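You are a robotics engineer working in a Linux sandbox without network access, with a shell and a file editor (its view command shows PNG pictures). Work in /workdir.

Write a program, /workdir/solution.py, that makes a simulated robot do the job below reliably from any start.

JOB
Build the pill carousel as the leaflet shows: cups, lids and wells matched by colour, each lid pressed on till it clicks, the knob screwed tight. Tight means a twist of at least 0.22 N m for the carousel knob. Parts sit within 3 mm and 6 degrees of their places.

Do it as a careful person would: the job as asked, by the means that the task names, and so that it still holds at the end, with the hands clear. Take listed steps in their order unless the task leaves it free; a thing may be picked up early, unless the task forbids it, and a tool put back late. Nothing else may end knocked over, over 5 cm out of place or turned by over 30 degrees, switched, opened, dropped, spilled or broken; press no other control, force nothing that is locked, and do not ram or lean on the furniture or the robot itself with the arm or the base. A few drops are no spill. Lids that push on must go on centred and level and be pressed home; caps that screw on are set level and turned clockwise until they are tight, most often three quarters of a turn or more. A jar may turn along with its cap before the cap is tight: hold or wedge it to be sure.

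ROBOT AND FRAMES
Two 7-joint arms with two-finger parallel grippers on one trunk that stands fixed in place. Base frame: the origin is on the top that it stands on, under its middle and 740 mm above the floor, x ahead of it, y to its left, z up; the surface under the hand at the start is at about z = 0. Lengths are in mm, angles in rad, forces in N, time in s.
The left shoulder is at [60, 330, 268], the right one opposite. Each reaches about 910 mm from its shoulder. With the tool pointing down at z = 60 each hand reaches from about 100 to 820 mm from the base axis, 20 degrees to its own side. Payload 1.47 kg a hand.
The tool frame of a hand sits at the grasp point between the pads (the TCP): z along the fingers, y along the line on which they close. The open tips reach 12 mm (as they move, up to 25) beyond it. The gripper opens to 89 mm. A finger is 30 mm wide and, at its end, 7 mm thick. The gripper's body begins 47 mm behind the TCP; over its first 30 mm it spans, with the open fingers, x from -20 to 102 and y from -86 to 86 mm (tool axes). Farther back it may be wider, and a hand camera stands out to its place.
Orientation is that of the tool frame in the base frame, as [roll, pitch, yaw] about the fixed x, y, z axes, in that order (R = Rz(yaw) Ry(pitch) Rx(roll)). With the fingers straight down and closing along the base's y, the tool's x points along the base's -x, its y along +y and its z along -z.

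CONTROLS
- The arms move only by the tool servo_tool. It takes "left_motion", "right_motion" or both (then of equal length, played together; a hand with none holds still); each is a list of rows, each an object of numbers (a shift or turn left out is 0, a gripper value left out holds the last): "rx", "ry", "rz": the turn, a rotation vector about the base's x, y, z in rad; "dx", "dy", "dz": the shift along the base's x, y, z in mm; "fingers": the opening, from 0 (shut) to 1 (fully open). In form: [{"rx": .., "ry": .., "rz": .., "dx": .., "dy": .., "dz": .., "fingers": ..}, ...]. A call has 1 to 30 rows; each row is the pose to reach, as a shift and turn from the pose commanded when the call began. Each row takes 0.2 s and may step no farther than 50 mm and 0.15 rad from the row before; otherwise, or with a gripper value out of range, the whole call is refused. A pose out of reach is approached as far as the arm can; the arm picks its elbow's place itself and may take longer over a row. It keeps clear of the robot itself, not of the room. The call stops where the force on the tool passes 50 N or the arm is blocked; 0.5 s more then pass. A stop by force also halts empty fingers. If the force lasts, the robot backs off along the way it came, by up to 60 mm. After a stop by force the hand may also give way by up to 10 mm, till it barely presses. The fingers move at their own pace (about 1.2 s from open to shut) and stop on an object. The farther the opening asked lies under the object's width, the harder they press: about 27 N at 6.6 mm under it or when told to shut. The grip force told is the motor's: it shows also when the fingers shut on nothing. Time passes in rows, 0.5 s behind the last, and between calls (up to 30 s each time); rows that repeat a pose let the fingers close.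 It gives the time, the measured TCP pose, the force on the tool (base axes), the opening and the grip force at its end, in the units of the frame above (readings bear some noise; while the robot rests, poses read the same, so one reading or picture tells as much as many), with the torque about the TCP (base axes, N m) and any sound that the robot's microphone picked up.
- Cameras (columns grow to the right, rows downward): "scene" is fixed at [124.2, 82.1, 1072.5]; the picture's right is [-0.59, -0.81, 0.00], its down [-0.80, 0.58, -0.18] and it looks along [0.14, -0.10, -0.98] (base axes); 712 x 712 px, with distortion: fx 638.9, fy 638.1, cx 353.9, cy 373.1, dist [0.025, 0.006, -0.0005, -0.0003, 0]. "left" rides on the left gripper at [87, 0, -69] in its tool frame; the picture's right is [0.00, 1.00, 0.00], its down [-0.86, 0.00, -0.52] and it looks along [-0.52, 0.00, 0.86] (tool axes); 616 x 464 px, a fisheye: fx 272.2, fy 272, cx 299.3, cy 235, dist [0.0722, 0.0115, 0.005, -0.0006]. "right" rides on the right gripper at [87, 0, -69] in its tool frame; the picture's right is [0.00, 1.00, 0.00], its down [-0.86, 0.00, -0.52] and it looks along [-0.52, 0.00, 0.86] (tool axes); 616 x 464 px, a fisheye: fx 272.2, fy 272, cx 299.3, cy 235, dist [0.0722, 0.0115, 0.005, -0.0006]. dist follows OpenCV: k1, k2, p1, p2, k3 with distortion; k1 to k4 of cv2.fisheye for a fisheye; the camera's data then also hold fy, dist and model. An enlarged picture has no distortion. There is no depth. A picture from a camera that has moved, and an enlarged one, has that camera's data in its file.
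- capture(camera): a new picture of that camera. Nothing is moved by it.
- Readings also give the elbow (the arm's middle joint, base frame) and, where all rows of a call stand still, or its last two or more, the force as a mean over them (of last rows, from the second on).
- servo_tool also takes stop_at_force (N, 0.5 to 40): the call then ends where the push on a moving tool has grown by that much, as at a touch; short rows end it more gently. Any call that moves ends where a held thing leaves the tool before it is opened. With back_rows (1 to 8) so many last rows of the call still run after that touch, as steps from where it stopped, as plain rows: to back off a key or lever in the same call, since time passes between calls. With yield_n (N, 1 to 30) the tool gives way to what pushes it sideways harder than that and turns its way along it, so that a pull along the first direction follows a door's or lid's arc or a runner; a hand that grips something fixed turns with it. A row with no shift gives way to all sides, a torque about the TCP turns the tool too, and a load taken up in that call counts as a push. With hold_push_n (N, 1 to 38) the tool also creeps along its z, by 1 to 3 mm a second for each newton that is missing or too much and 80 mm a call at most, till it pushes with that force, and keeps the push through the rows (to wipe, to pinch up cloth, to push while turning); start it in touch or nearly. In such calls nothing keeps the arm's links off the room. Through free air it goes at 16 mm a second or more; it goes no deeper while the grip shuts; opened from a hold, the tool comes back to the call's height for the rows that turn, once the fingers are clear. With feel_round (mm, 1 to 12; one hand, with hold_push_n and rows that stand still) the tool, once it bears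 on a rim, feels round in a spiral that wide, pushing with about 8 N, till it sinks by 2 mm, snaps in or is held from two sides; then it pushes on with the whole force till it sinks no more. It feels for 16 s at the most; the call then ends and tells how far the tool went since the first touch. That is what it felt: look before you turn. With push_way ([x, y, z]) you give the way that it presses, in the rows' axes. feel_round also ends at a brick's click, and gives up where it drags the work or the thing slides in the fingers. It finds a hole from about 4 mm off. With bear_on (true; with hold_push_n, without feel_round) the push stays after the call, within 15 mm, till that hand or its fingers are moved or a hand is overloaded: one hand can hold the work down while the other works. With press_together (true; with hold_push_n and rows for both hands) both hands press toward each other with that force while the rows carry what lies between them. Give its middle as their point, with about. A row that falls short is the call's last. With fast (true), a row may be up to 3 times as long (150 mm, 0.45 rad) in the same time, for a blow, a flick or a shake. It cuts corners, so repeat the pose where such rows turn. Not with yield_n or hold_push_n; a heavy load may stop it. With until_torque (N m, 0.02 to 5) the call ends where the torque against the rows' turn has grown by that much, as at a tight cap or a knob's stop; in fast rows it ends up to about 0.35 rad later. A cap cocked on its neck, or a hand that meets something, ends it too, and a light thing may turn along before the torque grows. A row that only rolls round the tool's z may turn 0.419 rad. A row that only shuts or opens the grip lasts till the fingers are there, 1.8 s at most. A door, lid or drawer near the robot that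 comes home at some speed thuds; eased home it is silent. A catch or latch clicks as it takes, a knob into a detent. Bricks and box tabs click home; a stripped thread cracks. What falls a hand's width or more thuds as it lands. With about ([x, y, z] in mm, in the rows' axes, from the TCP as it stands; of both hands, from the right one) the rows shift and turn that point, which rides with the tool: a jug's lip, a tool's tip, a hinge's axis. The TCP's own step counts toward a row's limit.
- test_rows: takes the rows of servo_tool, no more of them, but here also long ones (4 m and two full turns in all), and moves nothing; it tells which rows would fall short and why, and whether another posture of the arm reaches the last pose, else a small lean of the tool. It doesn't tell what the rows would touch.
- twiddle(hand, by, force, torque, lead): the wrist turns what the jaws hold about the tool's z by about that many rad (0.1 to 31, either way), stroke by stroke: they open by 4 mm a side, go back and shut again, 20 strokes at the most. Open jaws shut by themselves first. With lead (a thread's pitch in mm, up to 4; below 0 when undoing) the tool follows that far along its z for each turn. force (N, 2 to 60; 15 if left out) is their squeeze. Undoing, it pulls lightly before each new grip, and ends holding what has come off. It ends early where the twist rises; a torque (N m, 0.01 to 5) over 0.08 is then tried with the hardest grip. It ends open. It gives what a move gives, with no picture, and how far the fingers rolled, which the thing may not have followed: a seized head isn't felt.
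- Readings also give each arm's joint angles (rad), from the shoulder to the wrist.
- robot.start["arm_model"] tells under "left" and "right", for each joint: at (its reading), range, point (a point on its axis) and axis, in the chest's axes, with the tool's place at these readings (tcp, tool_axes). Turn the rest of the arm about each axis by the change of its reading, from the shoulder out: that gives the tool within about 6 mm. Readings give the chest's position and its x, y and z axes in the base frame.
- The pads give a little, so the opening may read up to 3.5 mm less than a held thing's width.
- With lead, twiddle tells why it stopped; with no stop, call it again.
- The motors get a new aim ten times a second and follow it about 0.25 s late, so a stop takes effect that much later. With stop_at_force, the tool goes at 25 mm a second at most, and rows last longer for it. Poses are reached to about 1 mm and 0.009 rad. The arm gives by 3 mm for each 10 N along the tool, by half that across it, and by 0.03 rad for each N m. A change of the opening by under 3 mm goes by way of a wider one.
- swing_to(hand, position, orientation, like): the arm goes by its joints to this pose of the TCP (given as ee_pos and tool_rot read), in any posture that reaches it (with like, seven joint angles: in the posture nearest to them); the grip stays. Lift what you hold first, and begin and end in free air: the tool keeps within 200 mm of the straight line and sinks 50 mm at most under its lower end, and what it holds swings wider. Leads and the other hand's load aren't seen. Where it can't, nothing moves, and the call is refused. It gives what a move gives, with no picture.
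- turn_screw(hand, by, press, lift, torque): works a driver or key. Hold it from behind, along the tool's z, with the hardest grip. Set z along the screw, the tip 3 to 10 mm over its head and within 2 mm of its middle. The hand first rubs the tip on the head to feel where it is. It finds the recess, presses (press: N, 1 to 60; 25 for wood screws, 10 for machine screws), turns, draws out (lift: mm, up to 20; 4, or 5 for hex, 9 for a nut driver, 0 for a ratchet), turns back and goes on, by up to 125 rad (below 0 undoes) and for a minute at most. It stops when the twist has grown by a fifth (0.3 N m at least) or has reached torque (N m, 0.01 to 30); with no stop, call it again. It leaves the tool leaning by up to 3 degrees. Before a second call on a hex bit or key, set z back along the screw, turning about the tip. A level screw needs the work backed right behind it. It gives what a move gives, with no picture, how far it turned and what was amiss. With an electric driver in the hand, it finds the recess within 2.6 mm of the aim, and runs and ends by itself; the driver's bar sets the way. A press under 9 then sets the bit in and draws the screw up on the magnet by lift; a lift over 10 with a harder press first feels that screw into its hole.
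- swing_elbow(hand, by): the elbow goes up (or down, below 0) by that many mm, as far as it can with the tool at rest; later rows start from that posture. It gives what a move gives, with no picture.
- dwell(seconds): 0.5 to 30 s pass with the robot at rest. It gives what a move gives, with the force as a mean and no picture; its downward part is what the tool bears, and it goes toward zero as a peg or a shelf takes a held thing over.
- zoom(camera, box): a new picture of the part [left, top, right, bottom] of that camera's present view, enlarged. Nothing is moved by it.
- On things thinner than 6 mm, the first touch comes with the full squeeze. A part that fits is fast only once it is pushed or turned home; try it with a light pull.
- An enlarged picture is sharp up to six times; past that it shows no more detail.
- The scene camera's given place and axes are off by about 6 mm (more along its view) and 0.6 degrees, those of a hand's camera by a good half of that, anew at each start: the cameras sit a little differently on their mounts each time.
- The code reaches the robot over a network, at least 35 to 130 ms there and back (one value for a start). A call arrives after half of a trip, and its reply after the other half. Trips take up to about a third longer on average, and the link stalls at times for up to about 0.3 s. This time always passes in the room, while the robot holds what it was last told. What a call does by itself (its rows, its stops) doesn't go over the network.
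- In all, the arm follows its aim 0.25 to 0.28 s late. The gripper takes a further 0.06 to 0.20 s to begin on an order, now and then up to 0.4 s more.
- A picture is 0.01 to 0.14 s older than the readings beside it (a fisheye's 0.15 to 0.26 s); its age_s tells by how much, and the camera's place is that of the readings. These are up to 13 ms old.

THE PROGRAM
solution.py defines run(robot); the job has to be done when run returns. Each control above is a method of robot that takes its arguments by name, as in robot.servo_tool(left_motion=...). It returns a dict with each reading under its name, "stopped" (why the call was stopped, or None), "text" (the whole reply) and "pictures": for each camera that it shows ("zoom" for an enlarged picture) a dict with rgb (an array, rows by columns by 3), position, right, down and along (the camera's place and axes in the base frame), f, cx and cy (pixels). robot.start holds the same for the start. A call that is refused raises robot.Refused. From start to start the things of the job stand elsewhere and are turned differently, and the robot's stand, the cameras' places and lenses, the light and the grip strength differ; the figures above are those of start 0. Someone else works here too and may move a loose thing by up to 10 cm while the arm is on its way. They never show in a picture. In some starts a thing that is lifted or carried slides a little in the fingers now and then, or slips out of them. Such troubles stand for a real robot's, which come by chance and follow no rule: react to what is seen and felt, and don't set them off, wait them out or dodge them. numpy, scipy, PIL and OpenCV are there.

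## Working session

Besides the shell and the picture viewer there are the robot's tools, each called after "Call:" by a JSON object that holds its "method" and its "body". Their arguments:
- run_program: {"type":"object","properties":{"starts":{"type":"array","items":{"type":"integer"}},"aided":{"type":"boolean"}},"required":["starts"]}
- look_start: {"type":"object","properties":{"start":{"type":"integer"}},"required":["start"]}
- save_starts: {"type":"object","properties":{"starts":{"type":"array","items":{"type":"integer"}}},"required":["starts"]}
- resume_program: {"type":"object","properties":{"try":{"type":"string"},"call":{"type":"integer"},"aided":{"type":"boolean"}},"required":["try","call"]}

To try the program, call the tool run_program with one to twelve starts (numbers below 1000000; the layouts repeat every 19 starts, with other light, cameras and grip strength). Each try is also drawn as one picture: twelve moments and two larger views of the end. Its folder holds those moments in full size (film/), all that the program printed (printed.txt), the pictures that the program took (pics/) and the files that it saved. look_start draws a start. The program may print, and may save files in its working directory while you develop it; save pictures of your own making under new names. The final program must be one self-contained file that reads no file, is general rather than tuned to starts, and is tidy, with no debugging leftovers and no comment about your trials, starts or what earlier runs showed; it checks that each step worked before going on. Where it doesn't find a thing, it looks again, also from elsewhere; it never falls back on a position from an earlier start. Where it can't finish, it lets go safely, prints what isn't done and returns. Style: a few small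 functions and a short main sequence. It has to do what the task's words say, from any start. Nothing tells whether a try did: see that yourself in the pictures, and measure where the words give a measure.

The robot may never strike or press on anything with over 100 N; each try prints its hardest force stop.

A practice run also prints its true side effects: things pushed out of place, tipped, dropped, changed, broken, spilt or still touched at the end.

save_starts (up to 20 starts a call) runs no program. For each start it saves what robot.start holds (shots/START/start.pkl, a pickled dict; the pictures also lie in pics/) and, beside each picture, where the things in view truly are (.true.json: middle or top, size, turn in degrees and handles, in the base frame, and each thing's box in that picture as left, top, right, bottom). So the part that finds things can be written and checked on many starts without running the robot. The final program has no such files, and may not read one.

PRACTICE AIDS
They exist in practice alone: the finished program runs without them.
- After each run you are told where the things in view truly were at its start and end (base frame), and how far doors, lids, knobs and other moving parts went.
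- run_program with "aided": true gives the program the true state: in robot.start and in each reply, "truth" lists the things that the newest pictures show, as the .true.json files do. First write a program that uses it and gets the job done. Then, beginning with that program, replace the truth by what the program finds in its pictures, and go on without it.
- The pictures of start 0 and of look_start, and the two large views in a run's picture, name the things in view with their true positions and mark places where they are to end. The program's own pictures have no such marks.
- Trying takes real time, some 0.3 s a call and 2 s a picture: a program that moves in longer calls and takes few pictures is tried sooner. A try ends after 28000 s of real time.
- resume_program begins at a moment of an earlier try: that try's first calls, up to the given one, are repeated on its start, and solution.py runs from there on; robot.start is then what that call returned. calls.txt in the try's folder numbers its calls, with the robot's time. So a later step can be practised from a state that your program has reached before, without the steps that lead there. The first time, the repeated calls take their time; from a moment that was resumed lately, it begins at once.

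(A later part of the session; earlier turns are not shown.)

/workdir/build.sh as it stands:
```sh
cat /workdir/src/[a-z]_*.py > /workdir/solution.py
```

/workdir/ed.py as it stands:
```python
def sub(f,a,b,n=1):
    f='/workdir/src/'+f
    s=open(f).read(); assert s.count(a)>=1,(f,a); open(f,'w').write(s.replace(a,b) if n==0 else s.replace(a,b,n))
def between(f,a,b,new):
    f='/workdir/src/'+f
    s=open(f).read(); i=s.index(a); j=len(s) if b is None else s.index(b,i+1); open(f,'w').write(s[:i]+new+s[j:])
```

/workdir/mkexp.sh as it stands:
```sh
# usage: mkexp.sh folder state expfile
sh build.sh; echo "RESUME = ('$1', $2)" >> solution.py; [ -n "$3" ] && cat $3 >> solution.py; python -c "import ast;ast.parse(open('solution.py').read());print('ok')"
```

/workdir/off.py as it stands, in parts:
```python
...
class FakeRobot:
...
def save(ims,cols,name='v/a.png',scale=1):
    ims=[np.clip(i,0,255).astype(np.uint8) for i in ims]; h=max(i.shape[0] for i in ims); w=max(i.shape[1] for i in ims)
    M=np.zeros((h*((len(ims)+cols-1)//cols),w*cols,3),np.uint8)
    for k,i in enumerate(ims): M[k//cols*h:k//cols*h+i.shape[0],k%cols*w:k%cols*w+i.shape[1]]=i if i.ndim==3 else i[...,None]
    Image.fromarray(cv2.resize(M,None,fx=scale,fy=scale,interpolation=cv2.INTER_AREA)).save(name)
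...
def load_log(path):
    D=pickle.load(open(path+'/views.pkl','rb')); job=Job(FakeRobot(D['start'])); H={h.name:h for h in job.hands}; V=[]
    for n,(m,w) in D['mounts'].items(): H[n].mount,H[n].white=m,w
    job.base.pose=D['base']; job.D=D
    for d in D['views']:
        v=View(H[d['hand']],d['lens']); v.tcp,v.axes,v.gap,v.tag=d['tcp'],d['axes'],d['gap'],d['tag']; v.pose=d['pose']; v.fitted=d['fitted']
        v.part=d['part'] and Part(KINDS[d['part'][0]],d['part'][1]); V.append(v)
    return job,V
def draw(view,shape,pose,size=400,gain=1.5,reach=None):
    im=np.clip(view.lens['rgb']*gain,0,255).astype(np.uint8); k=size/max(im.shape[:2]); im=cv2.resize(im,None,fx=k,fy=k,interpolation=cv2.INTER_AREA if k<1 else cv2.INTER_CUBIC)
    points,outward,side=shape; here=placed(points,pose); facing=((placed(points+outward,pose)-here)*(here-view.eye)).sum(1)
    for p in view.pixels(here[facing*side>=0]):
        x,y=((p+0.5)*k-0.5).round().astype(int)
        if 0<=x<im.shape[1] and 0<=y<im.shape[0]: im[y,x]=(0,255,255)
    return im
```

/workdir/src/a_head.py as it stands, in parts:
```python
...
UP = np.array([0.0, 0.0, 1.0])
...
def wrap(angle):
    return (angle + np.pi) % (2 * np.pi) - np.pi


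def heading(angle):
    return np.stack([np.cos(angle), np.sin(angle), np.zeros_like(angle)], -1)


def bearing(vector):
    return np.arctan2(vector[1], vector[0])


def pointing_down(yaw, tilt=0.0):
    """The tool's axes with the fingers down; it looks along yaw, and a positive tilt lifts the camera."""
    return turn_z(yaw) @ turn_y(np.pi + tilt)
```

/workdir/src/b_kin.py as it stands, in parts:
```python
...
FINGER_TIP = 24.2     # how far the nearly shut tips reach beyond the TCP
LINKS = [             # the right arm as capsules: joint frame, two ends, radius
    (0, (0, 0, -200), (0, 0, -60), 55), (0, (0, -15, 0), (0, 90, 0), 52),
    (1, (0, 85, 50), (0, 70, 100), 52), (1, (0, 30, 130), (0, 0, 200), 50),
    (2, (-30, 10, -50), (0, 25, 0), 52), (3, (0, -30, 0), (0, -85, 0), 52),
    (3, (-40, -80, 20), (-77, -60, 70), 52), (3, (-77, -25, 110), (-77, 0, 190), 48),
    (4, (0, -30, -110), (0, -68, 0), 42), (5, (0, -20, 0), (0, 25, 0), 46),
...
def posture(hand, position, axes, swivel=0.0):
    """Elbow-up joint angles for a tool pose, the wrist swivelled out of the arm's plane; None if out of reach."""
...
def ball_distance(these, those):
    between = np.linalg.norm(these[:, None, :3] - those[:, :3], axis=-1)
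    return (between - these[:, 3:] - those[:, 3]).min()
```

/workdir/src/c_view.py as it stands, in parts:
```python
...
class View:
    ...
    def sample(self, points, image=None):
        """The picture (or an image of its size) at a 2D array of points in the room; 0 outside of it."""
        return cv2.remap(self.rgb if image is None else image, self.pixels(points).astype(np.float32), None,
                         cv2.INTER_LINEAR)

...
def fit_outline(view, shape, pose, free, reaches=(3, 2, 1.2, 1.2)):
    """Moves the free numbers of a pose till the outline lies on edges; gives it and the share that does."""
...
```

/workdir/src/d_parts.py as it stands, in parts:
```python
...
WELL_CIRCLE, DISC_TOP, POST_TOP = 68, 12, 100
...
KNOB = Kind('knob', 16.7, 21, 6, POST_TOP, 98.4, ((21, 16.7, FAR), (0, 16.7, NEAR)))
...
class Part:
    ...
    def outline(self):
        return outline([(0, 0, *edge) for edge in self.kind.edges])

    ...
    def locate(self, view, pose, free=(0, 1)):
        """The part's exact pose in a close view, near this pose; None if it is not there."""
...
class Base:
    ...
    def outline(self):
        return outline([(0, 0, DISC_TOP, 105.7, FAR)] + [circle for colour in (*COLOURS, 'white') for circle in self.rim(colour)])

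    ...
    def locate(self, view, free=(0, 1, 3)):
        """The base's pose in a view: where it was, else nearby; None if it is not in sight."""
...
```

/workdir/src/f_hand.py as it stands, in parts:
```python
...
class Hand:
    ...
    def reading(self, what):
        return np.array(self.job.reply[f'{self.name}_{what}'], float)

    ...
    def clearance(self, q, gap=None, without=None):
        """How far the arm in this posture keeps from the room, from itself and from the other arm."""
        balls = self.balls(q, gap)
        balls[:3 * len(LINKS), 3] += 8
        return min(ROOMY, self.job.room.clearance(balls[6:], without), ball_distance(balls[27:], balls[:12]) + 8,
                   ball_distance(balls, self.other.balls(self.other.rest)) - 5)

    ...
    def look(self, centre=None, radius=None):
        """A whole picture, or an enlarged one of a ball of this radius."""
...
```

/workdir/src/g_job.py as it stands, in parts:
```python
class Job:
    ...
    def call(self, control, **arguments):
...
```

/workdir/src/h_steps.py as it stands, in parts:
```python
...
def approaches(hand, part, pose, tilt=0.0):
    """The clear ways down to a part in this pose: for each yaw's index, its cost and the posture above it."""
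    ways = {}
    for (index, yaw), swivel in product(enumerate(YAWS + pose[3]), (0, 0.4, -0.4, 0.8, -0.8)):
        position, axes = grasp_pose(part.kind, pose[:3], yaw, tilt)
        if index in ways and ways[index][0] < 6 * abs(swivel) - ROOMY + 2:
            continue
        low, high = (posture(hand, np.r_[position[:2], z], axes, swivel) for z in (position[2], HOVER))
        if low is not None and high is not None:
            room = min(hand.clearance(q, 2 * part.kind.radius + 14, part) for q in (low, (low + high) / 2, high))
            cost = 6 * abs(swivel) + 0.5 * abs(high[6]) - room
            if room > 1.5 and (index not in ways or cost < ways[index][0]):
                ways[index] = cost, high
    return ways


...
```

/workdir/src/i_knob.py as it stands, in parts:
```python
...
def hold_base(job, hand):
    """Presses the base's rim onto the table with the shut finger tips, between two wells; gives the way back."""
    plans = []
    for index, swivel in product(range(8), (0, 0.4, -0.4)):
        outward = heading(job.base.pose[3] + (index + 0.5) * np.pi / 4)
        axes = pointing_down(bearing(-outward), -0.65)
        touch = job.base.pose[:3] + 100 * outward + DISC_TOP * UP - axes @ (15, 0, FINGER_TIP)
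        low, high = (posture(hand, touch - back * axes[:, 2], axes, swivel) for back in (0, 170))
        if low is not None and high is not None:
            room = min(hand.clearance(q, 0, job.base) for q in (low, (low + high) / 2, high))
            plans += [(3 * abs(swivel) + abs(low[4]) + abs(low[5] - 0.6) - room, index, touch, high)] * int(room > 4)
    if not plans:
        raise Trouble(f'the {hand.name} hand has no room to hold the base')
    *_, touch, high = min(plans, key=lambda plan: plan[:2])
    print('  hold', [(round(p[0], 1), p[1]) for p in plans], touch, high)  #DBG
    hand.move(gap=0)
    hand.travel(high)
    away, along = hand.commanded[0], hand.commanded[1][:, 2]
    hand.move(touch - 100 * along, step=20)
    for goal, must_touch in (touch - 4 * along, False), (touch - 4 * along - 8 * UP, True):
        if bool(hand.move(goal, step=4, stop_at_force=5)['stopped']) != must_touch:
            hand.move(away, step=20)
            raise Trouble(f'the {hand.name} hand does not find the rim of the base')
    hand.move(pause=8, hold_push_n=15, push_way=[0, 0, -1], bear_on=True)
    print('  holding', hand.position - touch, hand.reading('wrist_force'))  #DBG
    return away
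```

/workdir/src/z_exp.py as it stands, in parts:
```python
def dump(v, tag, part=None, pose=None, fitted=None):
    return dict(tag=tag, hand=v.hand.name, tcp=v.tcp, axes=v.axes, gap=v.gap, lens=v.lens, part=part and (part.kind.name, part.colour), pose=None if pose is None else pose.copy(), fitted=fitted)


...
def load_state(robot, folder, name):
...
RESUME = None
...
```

```bash
cd /workdir; export OMP_NUM_THREADS=1; cat >> off.py <<'E'
exec(open('/workdir/src/z_exp.py').read().split('RESUME = None')[0])
def state(folder,name): return load_state(FakeRobot(None),folder,name)
E
cat > t5.py <<'E'
from off import *
for f in ('018_start11','018_start3','018_start4','018_start12'):
  job=state(f,19); k=next(h for h in job.hands if h.held); k.rest=k.joints; hand=k.other; print(f,k.name,job.base.pose[:2])
  for tilt in (-0.65,-0.5):
   for index, swivel in product(range(8), (0, 0.4, -0.4,0.8,-0.8)):
    outward = heading(job.base.pose[3] + (index + 0.5) * np.pi / 4)
    axes = pointing_down(bearing(-outward), tilt)
    touch = job.base.pose[:3] + 100 * outward + DISC_TOP * UP - axes @ (15, 0, FINGER_TIP)
    low, high = (posture(hand, touch - back * axes[:, 2], axes, swivel) for back in (0, 170))
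    if low is not None and high is not None:
        r=[]
        for q in (low,high):
            balls=hand.balls(q,0); balls[:3*len(LINKS),3]+=8
            r+=[job.room.clearance(balls[6:],job.base),ball_distance(balls[27:],balls[:12])+8,ball_distance(balls,k.balls(k.rest))-5]
        if min(r)>-20: print('  ',tilt,index,swivel,np.round(np.degrees(bearing(outward))),np.round(r),low)
E
python t5.py
```

```text
018_start11 left [351.37  33.72]
   -0.65 0 0 -160.0 [ 16.  29.  43.  -5.  26. 113.] [-0.49 -0.58  2.01  2.86  0.49 -0.21 -2.34]
   -0.65 0 0.4 -160.0 [ 32.  25.  43.  -3.  43. 113.] [-0.45 -0.62  1.84  2.88 -0.02 -0.21 -1.94]
   -0.65 0 0.8 -160.0 [ 34.  23.  43.  -3.  90. 113.] [-0.45 -0.67  1.71  2.85 -0.52 -0.21 -1.54]
   -0.65 2 -0.8 -70.0 [ 37. 146.  25. 124. 242.  80.] [-0.57  0.44  1.02  2.47  0.63  0.47  1.04]
   -0.65 3 0 -25.0 [ 10. 293.  25. -18. 344.  80.] [-0.35  1.05  1.06  1.73 -0.35  1.18  1.21]
   -0.65 3 0.4 -25.0 [ -5. 289.  25. -18. 341.  80.] [-0.5   1.71  1.61  1.66 -1.06  1.6   1.61]
   -0.65 3 -0.4 -25.0 [ 10. 313.  25. -18. 343.  80.] [0.1  0.72 0.46 1.73 0.24 1.16 0.81]
   -0.65 7 0.8 155.0 [ 29. 269.  18.  24. 252. -13.] [ 1.62  0.41 -0.27  2.18 -0.71  0.87 -0.79]
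   -0.5 0 0 -160.0 [42. 38. 25. 10. 68. 88.] [-0.54 -0.44  1.89  2.82  0.34 -0.08 -2.4 ]
   -0.5 0 0.4 -160.0 [ 42.  39.  25.  10. 100.  88.] [-0.54 -0.43  1.76  2.83 -0.18 -0.08 -2.  ]
   -0.5 0 -0.4 -160.0 [ 19. 117.  25.   6.  53.  88.] [ 2.59  0.47 -1.14  2.76  0.85 -0.05 -2.8 ]
   -0.5 0 0.8 -160.0 [ 42. 110.  25.  10. 115.  88.] [ 2.56  0.41 -1.45  2.78 -0.7  -0.06 -1.6 ]
   -0.5 1 -0.8 -115.0 [77.  9. 25.  0. 42. 89.] [-0.58  0.44  1.48  2.89  0.75 -0.39  2.  ]
   -0.5 2 -0.4 -70.0 [ 29. 139.  13.  26. 236.  55.] [-0.64  0.48  1.12  2.51  0.19  0.38  1.48]
   -0.5 2 -0.8 -70.0 [ 98. 171.  13. 102. 170.  55.] [-0.13  0.26  0.67  2.46  0.74  0.5   1.08]
   -0.5 3 0 -25.0 [ 21. 278.  13.  14. 333.  55.] [-0.27  0.85  0.94  1.85 -0.27  1.03  1.19]
   -0.5 3 0.4 -25.0 [ 21. 268.  13.  14. 330.  55.] [-0.51  1.4   1.41  1.79 -0.92  1.35  1.59]
   -0.5 3 -0.4 -25.0 [ 21. 304.  13.  14. 332.  55.] [0.3  0.58 0.27 1.85 0.31 1.04 0.79]
   -0.5 7 0.4 155.0 [  5. 266.   5.  -7. 285.   5.] [ 2.11  0.49 -0.83  2.26 -0.22  0.65 -1.19]
018_start3 right [361.1  -64.42]
   -0.65 4 0 25.0 [ 29. 313.  13.  32. 350.  69.] [-0.25  1.1   1.05  1.61 -0.36  1.22  1.24]
   -0.65 4 0.4 25.0 [ 29. 322.  13.  32. 348.  69.] [0.2  0.77 0.41 1.61 0.26 1.19 0.84]
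   -0.65 5 0 70.0 [ 76. 148.  41.  56. 247.  96.] [-0.79  0.9   1.19  2.41 -0.44  0.41  1.87]
   -0.65 5 0.4 70.0 [ 95. 157.  41.  77. 247.  96.] [-0.66  0.69  1.13  2.43  0.11  0.37  1.47]
   -0.65 5 -0.4 70.0 [ 53. 229.  41.  10. 248.  96.] [ 2.22 -1.29 -1.85  2.35 -1.03  0.67  2.27]
   -0.65 5 0.8 70.0 [131. 171.  41. 107. 255.  96.] [-0.4   0.47  0.91  2.39  0.66  0.47  1.07]
   -0.5 0 -0.4 -155.0 [ 13. 278.   2.  -4. 296.  -6.] [ 1.96  0.53 -0.7   2.13 -0.25  0.69 -1.19]
   -0.5 4 0 25.0 [ 30. 299.   1.  56. 340.  43.] [-0.16  0.9   0.91  1.73 -0.28  1.06  1.21]
   -0.5 4 0.4 25.0 [ 30. 313.   1.  56. 338.  43.] [0.39 0.65 0.21 1.73 0.33 1.08 0.81]
   -0.5 4 -0.4 25.0 [ 13. 288.   1.  56. 337.  43.] [-0.4   1.47  1.46  1.67 -0.98  1.41  1.61]
   -0.5 5 0 70.0 [114. 151.  28.  68. 250.  72.] [-0.65  0.7   1.14  2.42 -0.34  0.4   1.91]
   -0.5 5 0.4 70.0 [133. 165.  28. 102. 250.  72.] [-0.46  0.5   1.02  2.42  0.21  0.38  1.51]
   -0.5 5 -0.4 70.0 [110. 152.  28.  45. 249.  72.] [-0.8   1.03  1.26  2.36 -0.91  0.59  2.31]
   -0.5 5 0.8 70.0 [153. 205.  28.  96. 258.  72.] [0.11 0.3  0.49 2.38 0.77 0.52 1.11]
   -0.5 6 0 115.0 [152.  52.  18.  56.  71.  83.] [-0.14  0.23  0.86  2.85 -0.16 -0.31  2.83]
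   -0.5 6 0.4 115.0 [143.  45.  18.  57.  73.  83.] [-0.31  0.31  1.15  2.84  0.32 -0.32  2.43]
   -0.5 6 0.8 115.0 [139.  42.  18.  34.  53.  83.] [-0.36  0.41  1.31  2.79  0.76 -0.36  2.03]
   -0.5 6 -0.8 115.0 [ 70. 124.  18.   0.  74.  83.] [ 1.04  0.23 -0.5   2.74 -1.01 -0.44 -2.65]
   -0.5 7 0 160.0 [ 28. 141.  35.   3.  86.  87.] [ 2.46  0.47 -1.14  2.71  0.31 -0.04 -2.39]
   -0.5 7 0.4 160.0 [  1. 148.  35. -12.  72.  87.] [ 2.49  0.53 -1.08  2.66  0.81  0.   -2.79]
   -0.5 7 -0.4 160.0 [ 46. 141.  35.   3. 119.  87.] [ 2.43  0.43 -1.23  2.72 -0.21 -0.04 -1.99]
   -0.5 7 -0.8 160.0 [ 46. 143.  35.   3. 140.  87.] [ 2.36  0.39 -1.26  2.67 -0.72 -0.01 -1.59]
018_start4 left [380.75  35.86]
   -0.65 0 0 -159.0 [ 28. 103.  43.  15.  21. 112.] [ 2.43  0.53 -1.06  2.84  0.43 -0.3  -2.44]
   -0.65 0 0.4 -159.0 [ 33. 104.  43.  -4.  39. 112.] [ 2.5   0.6  -1.25  2.85 -0.05 -0.29 -2.04]
   -0.65 0 0.8 -159.0 [ 31. 101.  43. -12.  80. 112.] [ 2.52  0.69 -1.38  2.83 -0.53 -0.31 -1.64]
   -0.65 1 -0.8 -114.0 [  7.  16.  43.  32.  33. 112.] [-0.68  0.71  1.36  2.89  0.52 -0.56  1.87]
   -0.65 2 -0.4 -69.0 [-18. 170.  25. -17. 267.  79.] [-0.71  0.68  1.1   2.38  0.12  0.46  1.39]
   -0.65 2 -0.8 -69.0 [ 52. 192.  25.  86. 269.  79.] [-0.35  0.43  0.78  2.34  0.67  0.58  0.99]
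   -0.65 7 0.8 156.0 [ 45. 269.  19.  32. 246.  -8.] [ 1.63  0.43 -0.35  2.17 -0.72  0.81 -0.85]
   -0.5 0 0 -159.0 [ 57. 119.  25.  31.  69.  87.] [ 2.39  0.4  -1.15  2.79  0.29 -0.13 -2.49]
   -0.5 0 0.4 -159.0 [ 72. 119.  25.   2. 102.  87.] [ 2.4   0.41 -1.29  2.79 -0.22 -0.13 -2.09]
   -0.5 0 -0.4 -159.0 [ 35. 127.  25.  21.  53.  87.] [ 2.35  0.41 -1.02  2.74  0.79 -0.12 -2.89]
   -0.5 0 0.8 -159.0 [ 72. 121.  25. -10. 113.  87.] [ 2.36  0.41 -1.36  2.75 -0.71 -0.12 -1.69]
   -0.5 1 -0.8 -114.0 [64. 35. 25. 45. 65. 88.] [-0.57  0.43  1.38  2.81  0.74 -0.3   1.91]
   -0.5 2 -0.4 -69.0 [ 32. 175.  13.  33. 266.  54.] [-0.51  0.5   0.98  2.39  0.21  0.45  1.42]
   -0.5 2 -0.8 -69.0 [113. 226.  13.  96. 268.  54.] [0.2  0.3  0.3  2.34 0.77 0.61 1.02]
   -0.5 3 0 -24.0 [-15. 306.  14. -17. 344.  56.] [-0.19  0.9   0.88  1.7  -0.27  1.11  1.14]
   -0.5 3 0.4 -24.0 [-15. 294.  14. -17. 341.  56.] [-0.44  1.47  1.46  1.63 -0.97  1.45  1.54]
   -0.5 3 -0.4 -24.0 [-15. 316.  14. -17. 342.  56.] [0.4  0.66 0.14 1.69 0.34 1.13 0.74]
   -0.5 7 0.4 156.0 [ 22. 268.   9.   7. 284.   6.] [ 2.04  0.51 -0.82  2.24 -0.23  0.61 -1.26]
018_start12 right [ 317.28 -177.37]
   -0.65 4 0 20.0 [ 44. 336.  14.  36. 352.  70.] [ 0.08  1.22  1.05  1.35 -0.39  1.26  1.34]
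   -0.65 5 0 65.0 [ 92. 187.  42.  58. 262.  97.] [-0.37  0.9   1.09  2.27 -0.38  0.32  1.99]
   -0.65 5 0.4 65.0 [108. 199.  42.  65. 262.  97.] [-0.23  0.72  1.01  2.28  0.16  0.3   1.59]
   -0.65 5 -0.4 65.0 [ 79. 189.  42.  -7. 262.  97.] [-0.51  1.2   1.22  2.21 -0.97  0.52  2.39]
   -0.65 5 0.8 65.0 [140. 215.  42. 103. 265.  97.] [0.04 0.54 0.77 2.24 0.71 0.4  1.19]
   -0.65 6 0 110.0 [ 74. 140.  38.  80.  60. 108.] [ 0.67  0.37  0.33  2.7  -0.1  -0.54  2.96]
   -0.65 6 0.4 110.0 [ 73. 113.  38.  84.  60. 108.] [ 0.31  0.46  0.78  2.69  0.28 -0.55  2.56]
   -0.65 6 -0.4 110.0 [ 70. 148.  38.  75.  54. 108.] [ 1.17  0.37 -0.26  2.67 -0.47 -0.58 -2.92]
   -0.65 6 0.8 110.0 [ 74.  98.  38.  61.  68. 108.] [ 0.1   0.63  1.08  2.65  0.63 -0.63  2.16]
   -0.65 6 -0.8 110.0 [ 57. 159.  38.  58.  64. 108.] [ 1.64  0.51 -0.8   2.61 -0.77 -0.71 -2.52]
   -0.5 4 0 20.0 [ 56. 330.   2.  58. 351.  44.] [ 0.16  1.03  0.88  1.47 -0.29  1.12  1.32]
   -0.5 4 0.4 20.0 [ 56. 330.   2.  58. 348.  44.] [0.68 0.8  0.13 1.46 0.4  1.14 0.92]
   -0.5 5 0 65.0 [131. 199.  29.  61. 270.  73.] [-0.2   0.72  1.    2.25 -0.29  0.36  2.03]
   -0.5 5 0.4 65.0 [145. 217.  29. 143. 268.  73.] [0.03 0.55 0.81 2.25 0.25 0.35 1.63]
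   -0.5 5 -0.4 65.0 [129. 196.  29.  57. 267.  73.] [-0.38  1.    1.17  2.19 -0.87  0.52  2.43]
   -0.5 5 0.8 65.0 [ 74. 256.  29.  74. 271.  73.] [0.6  0.4  0.25 2.2  0.83 0.5  1.23]
   -0.5 6 0 110.0 [ 70. 161.  19.  89. 123.  83.] [ 0.7   0.29  0.32  2.62 -0.07 -0.25  2.98]
   -0.5 6 0.4 110.0 [ 75. 152.  19.  68. 120.  83.] [ 0.56  0.32  0.57  2.61  0.39 -0.26  2.58]
   -0.5 6 -0.4 110.0 [ 67. 176.  19.  74. 114.  83.] [ 0.89  0.29  0.04  2.6  -0.52 -0.26 -2.9 ]
   -0.5 6 0.8 110.0 [ 86. 142.  19.  62.  82.  83.] [ 0.44  0.37  0.77  2.55  0.82 -0.28  2.18]
   -0.5 6 -0.8 110.0 [ 69. 187.  19.  52. 122.  83.] [ 1.11  0.32 -0.25  2.53 -0.94 -0.29 -2.5 ]
```

```bash
cd /workdir; python - <<'E'
from ed import *
sub('i_knob.py',"(0, 0.4, -0.4)","(0, 0.4, -0.4, 0.8, -0.8)")
E
sh mkexp.sh 018_start11 19 e1.py
```

```text
ok
```

Call:
{"method": "resume_program", "body": {"try": "019_start11", "call": 420}}

```text
start 11: the program ran to its end; ended at 1021 s after 170 calls; force stops 0; side effects: pc base is still touched; picture: runs/024_start11/film.png
truly, at the start (base frame, mm): carousel base middle [351.0, 34.0, 50.0], turned -92.0 degrees; red pill cup middle [237.0, 373.0, 21.0], turned 60.0 degrees; orange pill cup middle [330.0, 321.0, 21.0], turned -114.0 degrees; yellow pill cup middle [202.0, 117.0, 21.0], turned -60.0 degrees; green pill cup middle [384.0, 228.0, 21.0], turned -127.0 degrees; blue pill cup middle [410.0, 290.0, 21.0], turned 76.0 degrees; purple pill cup middle [191.0, 235.0, 21.0], turned 37.0 degrees; pink pill cup middle [393.0, 366.0, 21.0], turned 87.0 degrees; grey pill cup middle [285.0, 197.0, 21.0], turned 134.0 degrees; spacer sleeve middle [519.0, 60.0, 26.0], turned 109.0 degrees; carousel cover middle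 [560.0, 301.0, 13.0], turned -100.0 degrees; red cup lid middle [352.0, -127.0, 7.0], turned 114.0 degrees; orange cup lid middle [336.0, -306.0, 7.0], turned -99.0 degrees; yellow cup lid middle [519.0, -173.0, 7.0], turned 89.0 degrees; green cup lid middle [192.0, -19.0, 7.0], turned -117.0 degrees; blue cup lid middle [256.0, -268.0, 7.0], turned -124.0 degrees
truly, at the end (base frame, mm): carousel base middle [351.0, 35.0, 50.0], turned -92.0 degrees; red pill cup middle [283.0, 38.0, 35.0], turned -78.0 degrees; yellow pill cup middle [354.0, 103.0, 35.0], turned -33.0 degrees; green pill cup middle [401.0, 81.0, 35.0], turned -160.0 degrees; blue pill cup middle [419.0, 33.0, 35.0], turned -1.0 degrees; purple pill cup middle [397.0, -14.0, 35.0], turned 81.0 degrees; pink pill cup middle [348.0, -32.0, 35.0], turned 55.0 degrees; grey pill cup middle [301.0, -11.0, 35.0], turned 87.0 degrees; spacer sleeve middle [351.0, 35.0, 40.0], turned 115.0 degrees; carousel cover middle [351.0, 35.0, 78.0], turned 153.0 degrees; red cup lid middle [283.0, 38.0, 53.0], turned 155.0 degrees; orange cup lid middle [305.0, 85.0, 53.0], turned -71.0 degrees; yellow cup lid middle [354.0, 103.0, 53.0], turned 131.0 degrees; green cup lid middle [401.0, 81.0, 53.0], turned -74.0 degrees; blue cup lid middle [419.0, 33.0, 53.0], turned -141.0 degrees; purple cup lid middle [397.0, -14.0, 53.0], turned -39.0 degrees
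  hold [(np.float64(-8.8), 2)] [386.62 -62.75  40.34] [ 1.97  0.18 -1.89  2.32  0.84  1.26  0.84]
   > 850.0 servo_tool stopped in row 2 (right hand): the force on the tool changed by as much as was asked; the commanded pose now lies on the row's line, as far along as the tool got
  holding [ 2.48 -4.05  0.96] [-3.6 -6.  14.8]
calls 427
2.00 mean 0.01 sd 0.03 33.7 [350.8  34.2 123.9] [5.4 1.  0.1] [-2.9 -5.3 14.8]
3.40 mean 0.03 sd 0.02 33.7 [350.5  33.9 123.4] [ 1.7 -2.4 -0.1] [-1.5 -5.1 13.3]
3.50 mean 0.06 sd 0.03 33.7 [350.4  34.  123.4] [ 2.1 -1.9  0.2] [-1.9 -4.2 13.7]
3.60 mean 0.06 sd 0.02 33.7 [350.4  34.  123.4] [ 0.2 -0.3  0. ] [-1.2 -3.4 13.8]
3.70 mean 0.08 sd 0.03 33.7 [350.3  34.1 123.4] [-0.2  0.7 -0.3] [-0.1 -4.7 13.4]
3.80 mean 0.13 sd 0.04 33.7 [350.3  34.2 123.4] [1.2 0.4 0.3] [-0.8 -5.4 15.1]
3.90 mean 0.15 sd 0.06 33.7 [350.2  34.3 123.4] [0.2 1.5 0. ] [ 0.  -5.3 15.3]
4.00 mean 0.13 sd 0.07 34.2 [350.3  34.9 123.4] [1.2 2.7 0.5] [-0.2 -4.7 15.6]
4.10 mean 0.11 sd 0.07 34.2 [349.8  34.4 123.4] [ 0.1 -0.8  0.4] [-0.8 -5.4 15.1]
4.20 mean 0.11 sd 0.07 33.7 [350.1  34.8 123.4] [0.3 0.  0.2] [ 0.2 -4.5 15.8]
4.30 mean 0.03 sd 0.07 33.7 [350.1  34.7 123.5] [-0.5  3.4  1. ] [-0.5 -4.8 14.7]
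4.40 mean 0.18 sd 0.12 33.1 [349.9  34.7 123.4] [-2.   1.2  3.5] [ 0.1 -5.  13.9]
4.50 mean 0.19 sd 0.07 33.1 [350.1  35.  123.4] [1.9 1.9 0.3] [ 0.7 -4.9 13.9]
4.60 mean 0.19 sd 0.05 33.4 [349.6  34.9 123.4] [-4.2 -0.2  1.6] [ 0.2 -4.9 14.3]
4.70 mean 0.16 sd 0.05 34.2 [350.7  35.2 123.4] [1.3 3.9 0. ] [-0.2 -5.  14.1]
4.80 mean 0.09 sd 0.09 33.8 [350.   34.9 123.4] [-3.   2.5  2. ] [ 1.  -4.8 13.3]
```

```bash
cd /workdir; export OMP_NUM_THREADS=1; cat > t4.py <<'E'
from off import *
import sys
job,V=load_log(sys.argv[1]); V=[v for v in V if v.tag=='knob']
knob=Part(KNOB,'black'); rows=[]; last=None
for v in V:
    pose,sh=fit_outline(v,knob.outline(),np.r_[v.tcp[:2],91,0,0,0],[0,1,2])
    a0=bearing(v.eye-pose[:3]); d=np.radians(np.arange(-51.4,51.4,0.25)); z=pose[2]+np.arange(15,5,-0.5)
    im=v.sample(pose[:3]*(1,1,0)+17.0*heading(a0+d)[None]+z[:,None,None]*UP); rows.append(im*3)
    g=np.log(im.mean(-1)+2).mean(0); e=abs(np.gradient(cv2.GaussianBlur(g[None],(0,0),1.5)[0]))*np.hanning(len(d))
    g=g-cv2.GaussianBlur(g[None],(0,0),40)[0]
    c=(g*np.hanning(len(d))*np.exp(14j*(a0+d))).sum(); ph=np.angle(c)/14; c2=(e*np.exp(28j*(a0+d))).sum()
    print('finger %.3f'%a0,'rib %.3f'%ph,'%.1f'%abs(c),'rib2 %.3f'%(np.angle(c2)/28),'rel %.3f'%(wrap(14*(ph-a0))/14),pose[:3],'%.2f'%sh)
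save([np.vstack(rows)],1,scale=2)
E
python t4.py runs/024_start11
```

```text
finger -0.283 rib -0.122 13.1 rib2 -0.007 rel 0.162 [350.6   34.38  91.53] 0.91
finger -1.685 rib -0.171 14.7 rib2 -0.062 rel 0.168 [350.64  34.    91.14] 0.91
finger -1.780 rib 0.179 15.2 rib2 0.061 rel 0.164 [350.61  34.13  91.05] 0.85
finger -1.888 rib 0.066 16.2 rib2 -0.046 rel 0.159 [350.72  34.15  91.04] 0.79
finger -1.981 rib -0.029 16.8 rib2 0.086 rel 0.157 [350.58  34.14  91.13] 0.88
finger -2.080 rib -0.130 16.0 rib2 -0.010 rel 0.155 [350.6   34.25  91.1 ] 0.81
finger -2.190 rib -0.212 16.5 rib2 -0.094 rel 0.183 [350.61  34.31  91.04] 0.82
finger -2.288 rib 0.216 17.6 rib2 0.106 rel -0.189 [350.32  34.49  91.04] 0.82
finger -2.389 rib 0.191 18.1 rib2 0.079 rel -0.113 [350.29  34.49  91.1 ] 0.91
finger -2.487 rib 0.189 14.3 rib2 0.082 rel -0.016 [350.29  34.57  91.07] 0.82
finger -2.595 rib 0.194 13.6 rib2 0.074 rel 0.095 [350.26  34.45  91.31] 0.78
finger -2.685 rib 0.183 15.2 rib2 0.055 rel 0.175 [350.22  34.6   91.18] 0.88
finger -2.781 rib 0.123 15.4 rib2 -0.007 rel 0.212 [350.29  34.78  91.07] 0.78
finger -2.885 rib 0.109 15.1 rib2 -0.027 rel -0.148 [350.37  34.89  91.21] 0.88
finger -2.988 rib 0.092 14.2 rib2 -0.032 rel -0.062 [350.44  34.87  91.16] 0.74
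finger -3.096 rib 0.081 12.9 rib2 -0.047 rel 0.036 [350.68  34.62  91.31] 0.82
```

```bash
cd /workdir; sed -n '420,434p' runs/024_start11/calls.txt; cat > e1.py <<'E'
def run(robot):
    job = load_state(robot, *RESUME)
    hand = next(h for h in job.hands if h.held); hand.held = None
    job.call('dwell', seconds=0.5)
    for torque, force in (0.1, 20), (0.15, 20), (0.2, 20), (0.25, 20), (0.3, 20), (0.3, 60), (0.4, 60), (0.5, 60):
        r = job.call('twiddle', hand='left', by=6, force=force, torque=torque, lead=1.25)
        v = hand.look(np.r_[hand.position[:2], 102], 24); job.log.append(dump(v, 'knob'))
        print(torque, force, hand.gap, hand.position, hand.reading('grasp_force'), hand.other.reading('wrist_force'))
    pickle.dump(dict(start=job.robot.start, views=job.log, moves=job.moves, mounts={h.name: (h.mount, h.white) for h in job.hands}, base=job.base.pose), open('views.pkl', 'wb'))
E
sh mkexp.sh 018_start11 19 e1.py
```

```text
420 835.7 s twiddle
421 837.1 s dwell
422 838.8 s servo_tool
423 842.0 s swing_to
424 843.4 s servo_tool
425 848.9 s servo_tool
426 850.0 s servo_tool
427 852.4 s servo_tool
428 856.6 s servo_tool
429 858.1 s servo_tool
430 860.1 s servo_tool
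431 861.2 s dwell
432 862.4 s dwell
433 863.5 s dwell
434 864.6 s dwell
ok
```

Call:
{"method": "resume_program", "body": {"try": "024_start11", "call": 427}}

```text
start 11: the program ran to its end; ended at 990 s after 25 calls; force stops 0; side effects: pc base is still touched; picture: runs/025_start11/film.png
truly, at the start (base frame, mm): carousel base middle [351.0, 34.0, 50.0], turned -92.0 degrees; red pill cup middle [237.0, 373.0, 21.0], turned 60.0 degrees; orange pill cup middle [330.0, 321.0, 21.0], turned -114.0 degrees; yellow pill cup middle [202.0, 117.0, 21.0], turned -60.0 degrees; green pill cup middle [384.0, 228.0, 21.0], turned -127.0 degrees; blue pill cup middle [410.0, 290.0, 21.0], turned 76.0 degrees; purple pill cup middle [191.0, 235.0, 21.0], turned 37.0 degrees; pink pill cup middle [393.0, 366.0, 21.0], turned 87.0 degrees; grey pill cup middle [285.0, 197.0, 21.0], turned 134.0 degrees; spacer sleeve middle [519.0, 60.0, 26.0], turned 109.0 degrees; carousel cover middle [560.0, 301.0, 13.0], turned -100.0 degrees; red cup lid middle [352.0, -127.0, 7.0], turned 114.0 degrees; orange cup lid middle [336.0, -306.0, 7.0], turned -99.0 degrees; yellow cup lid middle [519.0, -173.0, 7.0], turned 89.0 degrees; green cup lid middle [192.0, -19.0, 7.0], turned -117.0 degrees; blue cup lid middle [256.0, -268.0, 7.0], turned -124.0 degrees
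truly, at the end (base frame, mm): carousel base middle [351.0, 34.0, 50.0], turned -92.0 degrees; red pill cup middle [283.0, 37.0, 35.0], turned -77.0 degrees; orange pill cup middle [305.0, 84.0, 35.0], turned -101.0 degrees; yellow pill cup middle [353.0, 102.0, 35.0], turned -32.0 degrees; green pill cup middle [401.0, 81.0, 35.0], turned -160.0 degrees; blue pill cup middle [420.0, 32.0, 35.0], turned -1.0 degrees; purple pill cup middle [398.0, -15.0, 35.0], turned 81.0 degrees; pink pill cup middle [349.0, -33.0, 35.0], turned 55.0 degrees; grey pill cup middle [302.0, -12.0, 35.0], turned 88.0 degrees; spacer sleeve middle [351.0, 34.0, 40.0], turned 115.0 degrees; carousel cover middle [351.0, 34.0, 78.0], turned 154.0 degrees; red cup lid middle [283.0, 37.0, 53.0], turned 156.0 degrees; orange cup lid middle [305.0, 84.0, 53.0], turned -71.0 degrees; yellow cup lid middle [353.0, 102.0, 53.0], turned 132.0 degrees; green cup lid middle [401.0, 81.0, 53.0], turned -74.0 degrees; blue cup lid middle [420.0, 32.0, 53.0], turned -141.0 degrees
   > 888.3 twiddle fingers rolled: 3.56
   > 888.3 twiddle strokes: 4
   > 888.3 twiddle stopped: the twist at the wrist rose to the torque asked for
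0.1 20 50.3 [350.5  34.5 124.2] 0.1 [-4.3 -2.1 13.1]
   > 902.0 twiddle fingers rolled: 0.017
   > 902.0 twiddle strokes: 2
   > 902.0 twiddle stopped: the twist at the wrist rose to the torque asked for
0.15 20 50.3 [350.5  34.5 124.5] 0.0 [-3.5 -1.1 14.6]
   > 916.0 twiddle fingers rolled: 0.017
   > 916.0 twiddle strokes: 2
   > 916.0 twiddle stopped: the twist at the wrist rose to the torque asked for
0.2 20 50.3 [350.5  34.6 124.7] 0.0 [-3.  -2.2 13.2]
   > 929.8 twiddle fingers rolled: 0.017
   > 929.8 twiddle strokes: 2
   > 929.8 twiddle stopped: the twist at the wrist rose to the torque asked for
0.25 20 50.3 [350.7  34.6 124.8] 0.0 [-3.6 -1.  12.6]
   > 943.6 twiddle fingers rolled: 0.017
   > 943.6 twiddle strokes: 2
   > 943.6 twiddle stopped: the twist at the wrist rose to the torque asked for
0.3 20 50.3 [350.7  34.6 125.1] 0.0 [-3.8 -2.9 16.9]
   > 958.6 twiddle fingers rolled: 0.017
   > 958.6 twiddle strokes: 2
   > 958.6 twiddle stopped: the twist at the wrist rose to the torque asked for
0.3 60 50.3 [350.8  34.4 125.6] 0.1 [-2.3 -2.1 13.5]
   > 973.7 twiddle fingers rolled: 0.017
   > 973.7 twiddle strokes: 2
   > 973.7 twiddle stopped: the twist at the wrist rose to the torque asked for
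0.4 60 50.3 [350.9  34.3 125.8] 0.1 [-3.7 -2.2 13.8]
   > 988.8 twiddle fingers rolled: 0.017
   > 988.8 twiddle strokes: 2
   > 988.8 twiddle stopped: the twist at the wrist rose to the torque asked for
0.5 60 49.3 [350.9  33.8 126.1] 0.0 [-3.3 -2.1 13.9]
```

```bash
cd /workdir; export OMP_NUM_THREADS=1; python t4.py runs/025_start11
```

```text
finger -0.874 rib -0.040 16.8 rib2 0.085 rel -0.063 [351.02  34.16  91.44] 0.87
finger -0.886 rib -0.073 16.9 rib2 0.050 rel -0.085 [351.06  34.2   91.46] 0.87
finger -0.908 rib -0.111 16.5 rib2 0.007 rel -0.101 [351.09  34.3   91.29] 0.80
finger -0.921 rib -0.122 16.7 rib2 -0.005 rel -0.098 [351.35  34.21  91.19] 0.84
finger -0.982 rib -0.165 17.0 rib2 -0.050 rel -0.081 [351.28  34.28  91.13] 0.84
finger -1.012 rib -0.185 17.6 rib2 -0.071 rel -0.070 [351.37  34.2   91.22] 0.87
finger -1.096 rib 0.178 17.2 rib2 0.065 rel -0.072 [351.4   34.16  91.21] 0.86
finger -1.189 rib 0.157 18.4 rib2 0.044 rel -0.000 [351.14  34.04  91.07] 0.82
```

```bash
cd /workdir; tail -2 runs/025_start11/calls.txt; cat > e1.py <<'E'
def run(robot):
    job = load_state(robot, *RESUME)
    hand = next(h for h in job.hands if h.held); hand.held = None
    job.call('dwell', seconds=0.5)
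    def T(n=12): return np.array([job.call('dwell', seconds=0.5)['left_wrist_torque'][2] for _ in range(n)])
    for torque, force in (0.6, 60), (0.7, 60), (0.85, 60), (1.0, 60), (1.3, 60), (2, 60):
        r = job.call('twiddle', hand='left', by=1.0, force=force, torque=torque, lead=1.25)
        v = hand.look(np.r_[hand.position[:2], 102], 24); job.log.append(dump(v, 'knob'))
        print(torque, force, hand.gap, hand.position, hand.reading('grasp_force'), hand.other.reading('wrist_force'))
        job.call('servo_tool', left_motion=[dict(fingers=0, dz=0)]); print(T())
        job.call('servo_tool', left_motion=[dict(fingers=0.55)])
    pickle.dump(dict(start=job.robot.start, views=job.log, moves=job.moves, mounts={h.name: (h.mount, h.white) for h in job.hands}, base=job.base.pose), open('views.pkl', 'wb'))
E
sh mkexp.sh 018_start11 19 e1.py
```

```text
451 989.9 s dwell
452 990.1 s zoom
ok
```

Call:
{"method": "resume_program", "body": {"try": "025_start11", "call": 452}}

```text
start 11: the program ran to its end; ended at 1178 s after 103 calls; force stops 0; side effects: pc base is still touched; picture: runs/026_start11/film.png
truly, at the start (base frame, mm): carousel base middle [351.0, 34.0, 50.0], turned -92.0 degrees; red pill cup middle [237.0, 373.0, 21.0], turned 60.0 degrees; orange pill cup middle [330.0, 321.0, 21.0], turned -114.0 degrees; yellow pill cup middle [202.0, 117.0, 21.0], turned -60.0 degrees; green pill cup middle [384.0, 228.0, 21.0], turned -127.0 degrees; blue pill cup middle [410.0, 290.0, 21.0], turned 76.0 degrees; purple pill cup middle [191.0, 235.0, 21.0], turned 37.0 degrees; pink pill cup middle [393.0, 366.0, 21.0], turned 87.0 degrees; grey pill cup middle [285.0, 197.0, 21.0], turned 134.0 degrees; spacer sleeve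 middle [519.0, 60.0, 26.0], turned 109.0 degrees; carousel cover middle [560.0, 301.0, 13.0], turned -100.0 degrees; red cup lid middle [352.0, -127.0, 7.0], turned 114.0 degrees; orange cup lid middle [336.0, -306.0, 7.0], turned -99.0 degrees; yellow cup lid middle [519.0, -173.0, 7.0], turned 89.0 degrees; green cup lid middle [192.0, -19.0, 7.0], turned -117.0 degrees; blue cup lid middle [256.0, -268.0, 7.0], turned -124.0 degrees
truly, at the end (base frame, mm): carousel base middle [351.0, 35.0, 50.0], turned -91.0 degrees; yellow pill cup middle [353.0, 102.0, 35.0], turned -32.0 degrees; green pill cup middle [401.0, 81.0, 35.0], turned -159.0 degrees; blue pill cup middle [420.0, 33.0, 35.0], turned -1.0 degrees; purple pill cup middle [398.0, -14.0, 35.0], turned 81.0 degrees; pink pill cup middle [350.0, -33.0, 35.0], turned 56.0 degrees; grey pill cup middle [303.0, -12.0, 35.0], turned 88.0 degrees; spacer sleeve middle [352.0, 34.0, 40.0], turned 116.0 degrees; carousel cover middle [351.0, 34.0, 78.0], turned 154.0 degrees; red cup lid middle [284.0, 37.0, 53.0], turned 156.0 degrees; orange cup lid middle [305.0, 84.0, 53.0], turned -71.0 degrees; yellow cup lid middle [353.0, 102.0, 53.0], turned 132.0 degrees; green cup lid middle [401.0, 81.0, 53.0], turned -74.0 degrees; blue cup lid middle [420.0, 33.0, 53.0], turned -141.0 degrees; purple cup lid middle [398.0, -14.0, 53.0], turned -38.0 degrees; pink cup lid middle [350.0, -33.0, 53.0], turned -134.0 degrees
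   > 1002.2 twiddle fingers rolled: 0.995
   > 1002.2 twiddle strokes: 1
0.6 60 50.2 [351.2  34.8 126.9] 0.0 [-2.7 -1.4 14.9]
[ 0.05 -0.1   0.06  0.05 -0.09 -0.1  -0.05 -0.01 -0.06 -0.06  0.   -0.02]
   > 1035.6 twiddle fingers rolled: 0.995
   > 1035.6 twiddle strokes: 2
0.7 60 49.9 [351.4  35.1 126.8] 0.1 [-2.3 -2.2 16.3]
[ 0.04  0.   -0.01 -0.02 -0.03  0.   -0.02 -0.02 -0.01 -0.02 -0.04  0.  ]
   > 1069.8 twiddle fingers rolled: 0.995
   > 1069.8 twiddle strokes: 2
0.85 60 50.9 [350.6  35.1 126.3] 0.1 [-2.5 -0.8 16.3]
[-0.05 -0.04 -0.04 -0.06 -0.04 -0.05 -0.04 -0.03 -0.02 -0.01 -0.01 -0.01]
   > 1103.6 twiddle fingers rolled: 0.995
   > 1103.6 twiddle strokes: 2
1.0 60 50.5 [350.9  34.7 126.9] 0.0 [-2.3 -1.8 15. ]
[-0.04  0.02  0.   -0.03  0.02  0.05 -0.02 -0.02  0.02  0.06  0.03 -0.03]
   > 1127.7 twiddle fingers rolled: 0.995
   > 1127.7 twiddle strokes: 1
1.3 60 51.0 [351.2  34.7 126.4] 0.2 [-1.2 -2.4 15. ]
[-0.08  0.13  0.1   0.    0.14  0.14  0.1   0.2   0.14  0.02  0.08  0.12]
   > 1160.5 twiddle fingers rolled: 0.995
   > 1160.5 twiddle strokes: 1
2 60 50.9 [351.3  34.7 127.2] 0.0 [-1.4 -0.9 14.4]
[-0.03  0.06 -0.09  0.06  0.1   0.01  0.14  0.14 -0.1  -0.06  0.   -0.06]
```

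```bash
cd /workdir; export OMP_NUM_THREADS=1; python t4.py runs/026_start11
```

```text
finger -2.731 rib 0.120 17.8 rib2 -0.004 rel 0.159 [351.    33.83  91.19] 0.85
finger -2.652 rib 0.115 17.7 rib2 -0.004 rel 0.074 [351.08  34.27  90.83] 0.80
finger -2.580 rib 0.106 19.3 rib2 -0.009 rel -0.007 [351.01  34.12  91.12] 0.76
finger -2.496 rib 0.099 19.1 rib2 -0.011 rel -0.097 [351.08  34.31  90.99] 0.76
finger 2.789 rib 0.068 15.1 rib2 -0.054 rel -0.028 [350.9   34.41  91.03] 0.76
finger 2.855 rib 0.070 13.3 rib2 -0.057 rel -0.092 [350.94  34.58  91.05] 0.85
```

```bash
cd /workdir; export OMP_NUM_THREADS=1; cat > t1.py <<'E'
from off import *
job,V=load_log('runs/018_start4'); parts=list(job.loose)
ims=[]
W=[v for v in V if v.tag=='base']
for n in (9,13,16,17,18):
    for v in [v for v in W if v.fitted==n][-1:]+([v for v in W if v.fitted==n][:1] if n==18 else []):
        job.base.fitted=parts[:n]; job.base.pose=v.pose; pose=job.base.locate(v); print(n,job.base.note,pose)
        ims.append(draw(v,job.base.outline(),pose,560,1.3))
save(ims,3)
E
python t1.py
```

```text
9 (0.59, 0.13) [380.54  36.63   0.     3.12   0.     0.  ]
13 (0.45, 0.26) [381.76  35.83   0.     3.12   0.     0.  ]
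16 (0.37, 0.29) [381.13  36.24   0.     3.12   0.     0.  ]
17 (0.35, 0.83) [381.06  36.24   0.     3.12   0.     0.  ]
18 (0.39, 0.74) [380.75  35.86   0.     3.12   0.     0.  ]
18 (0.46, 0.74) [380.78  36.07   0.     3.12   0.     0.  ]
```

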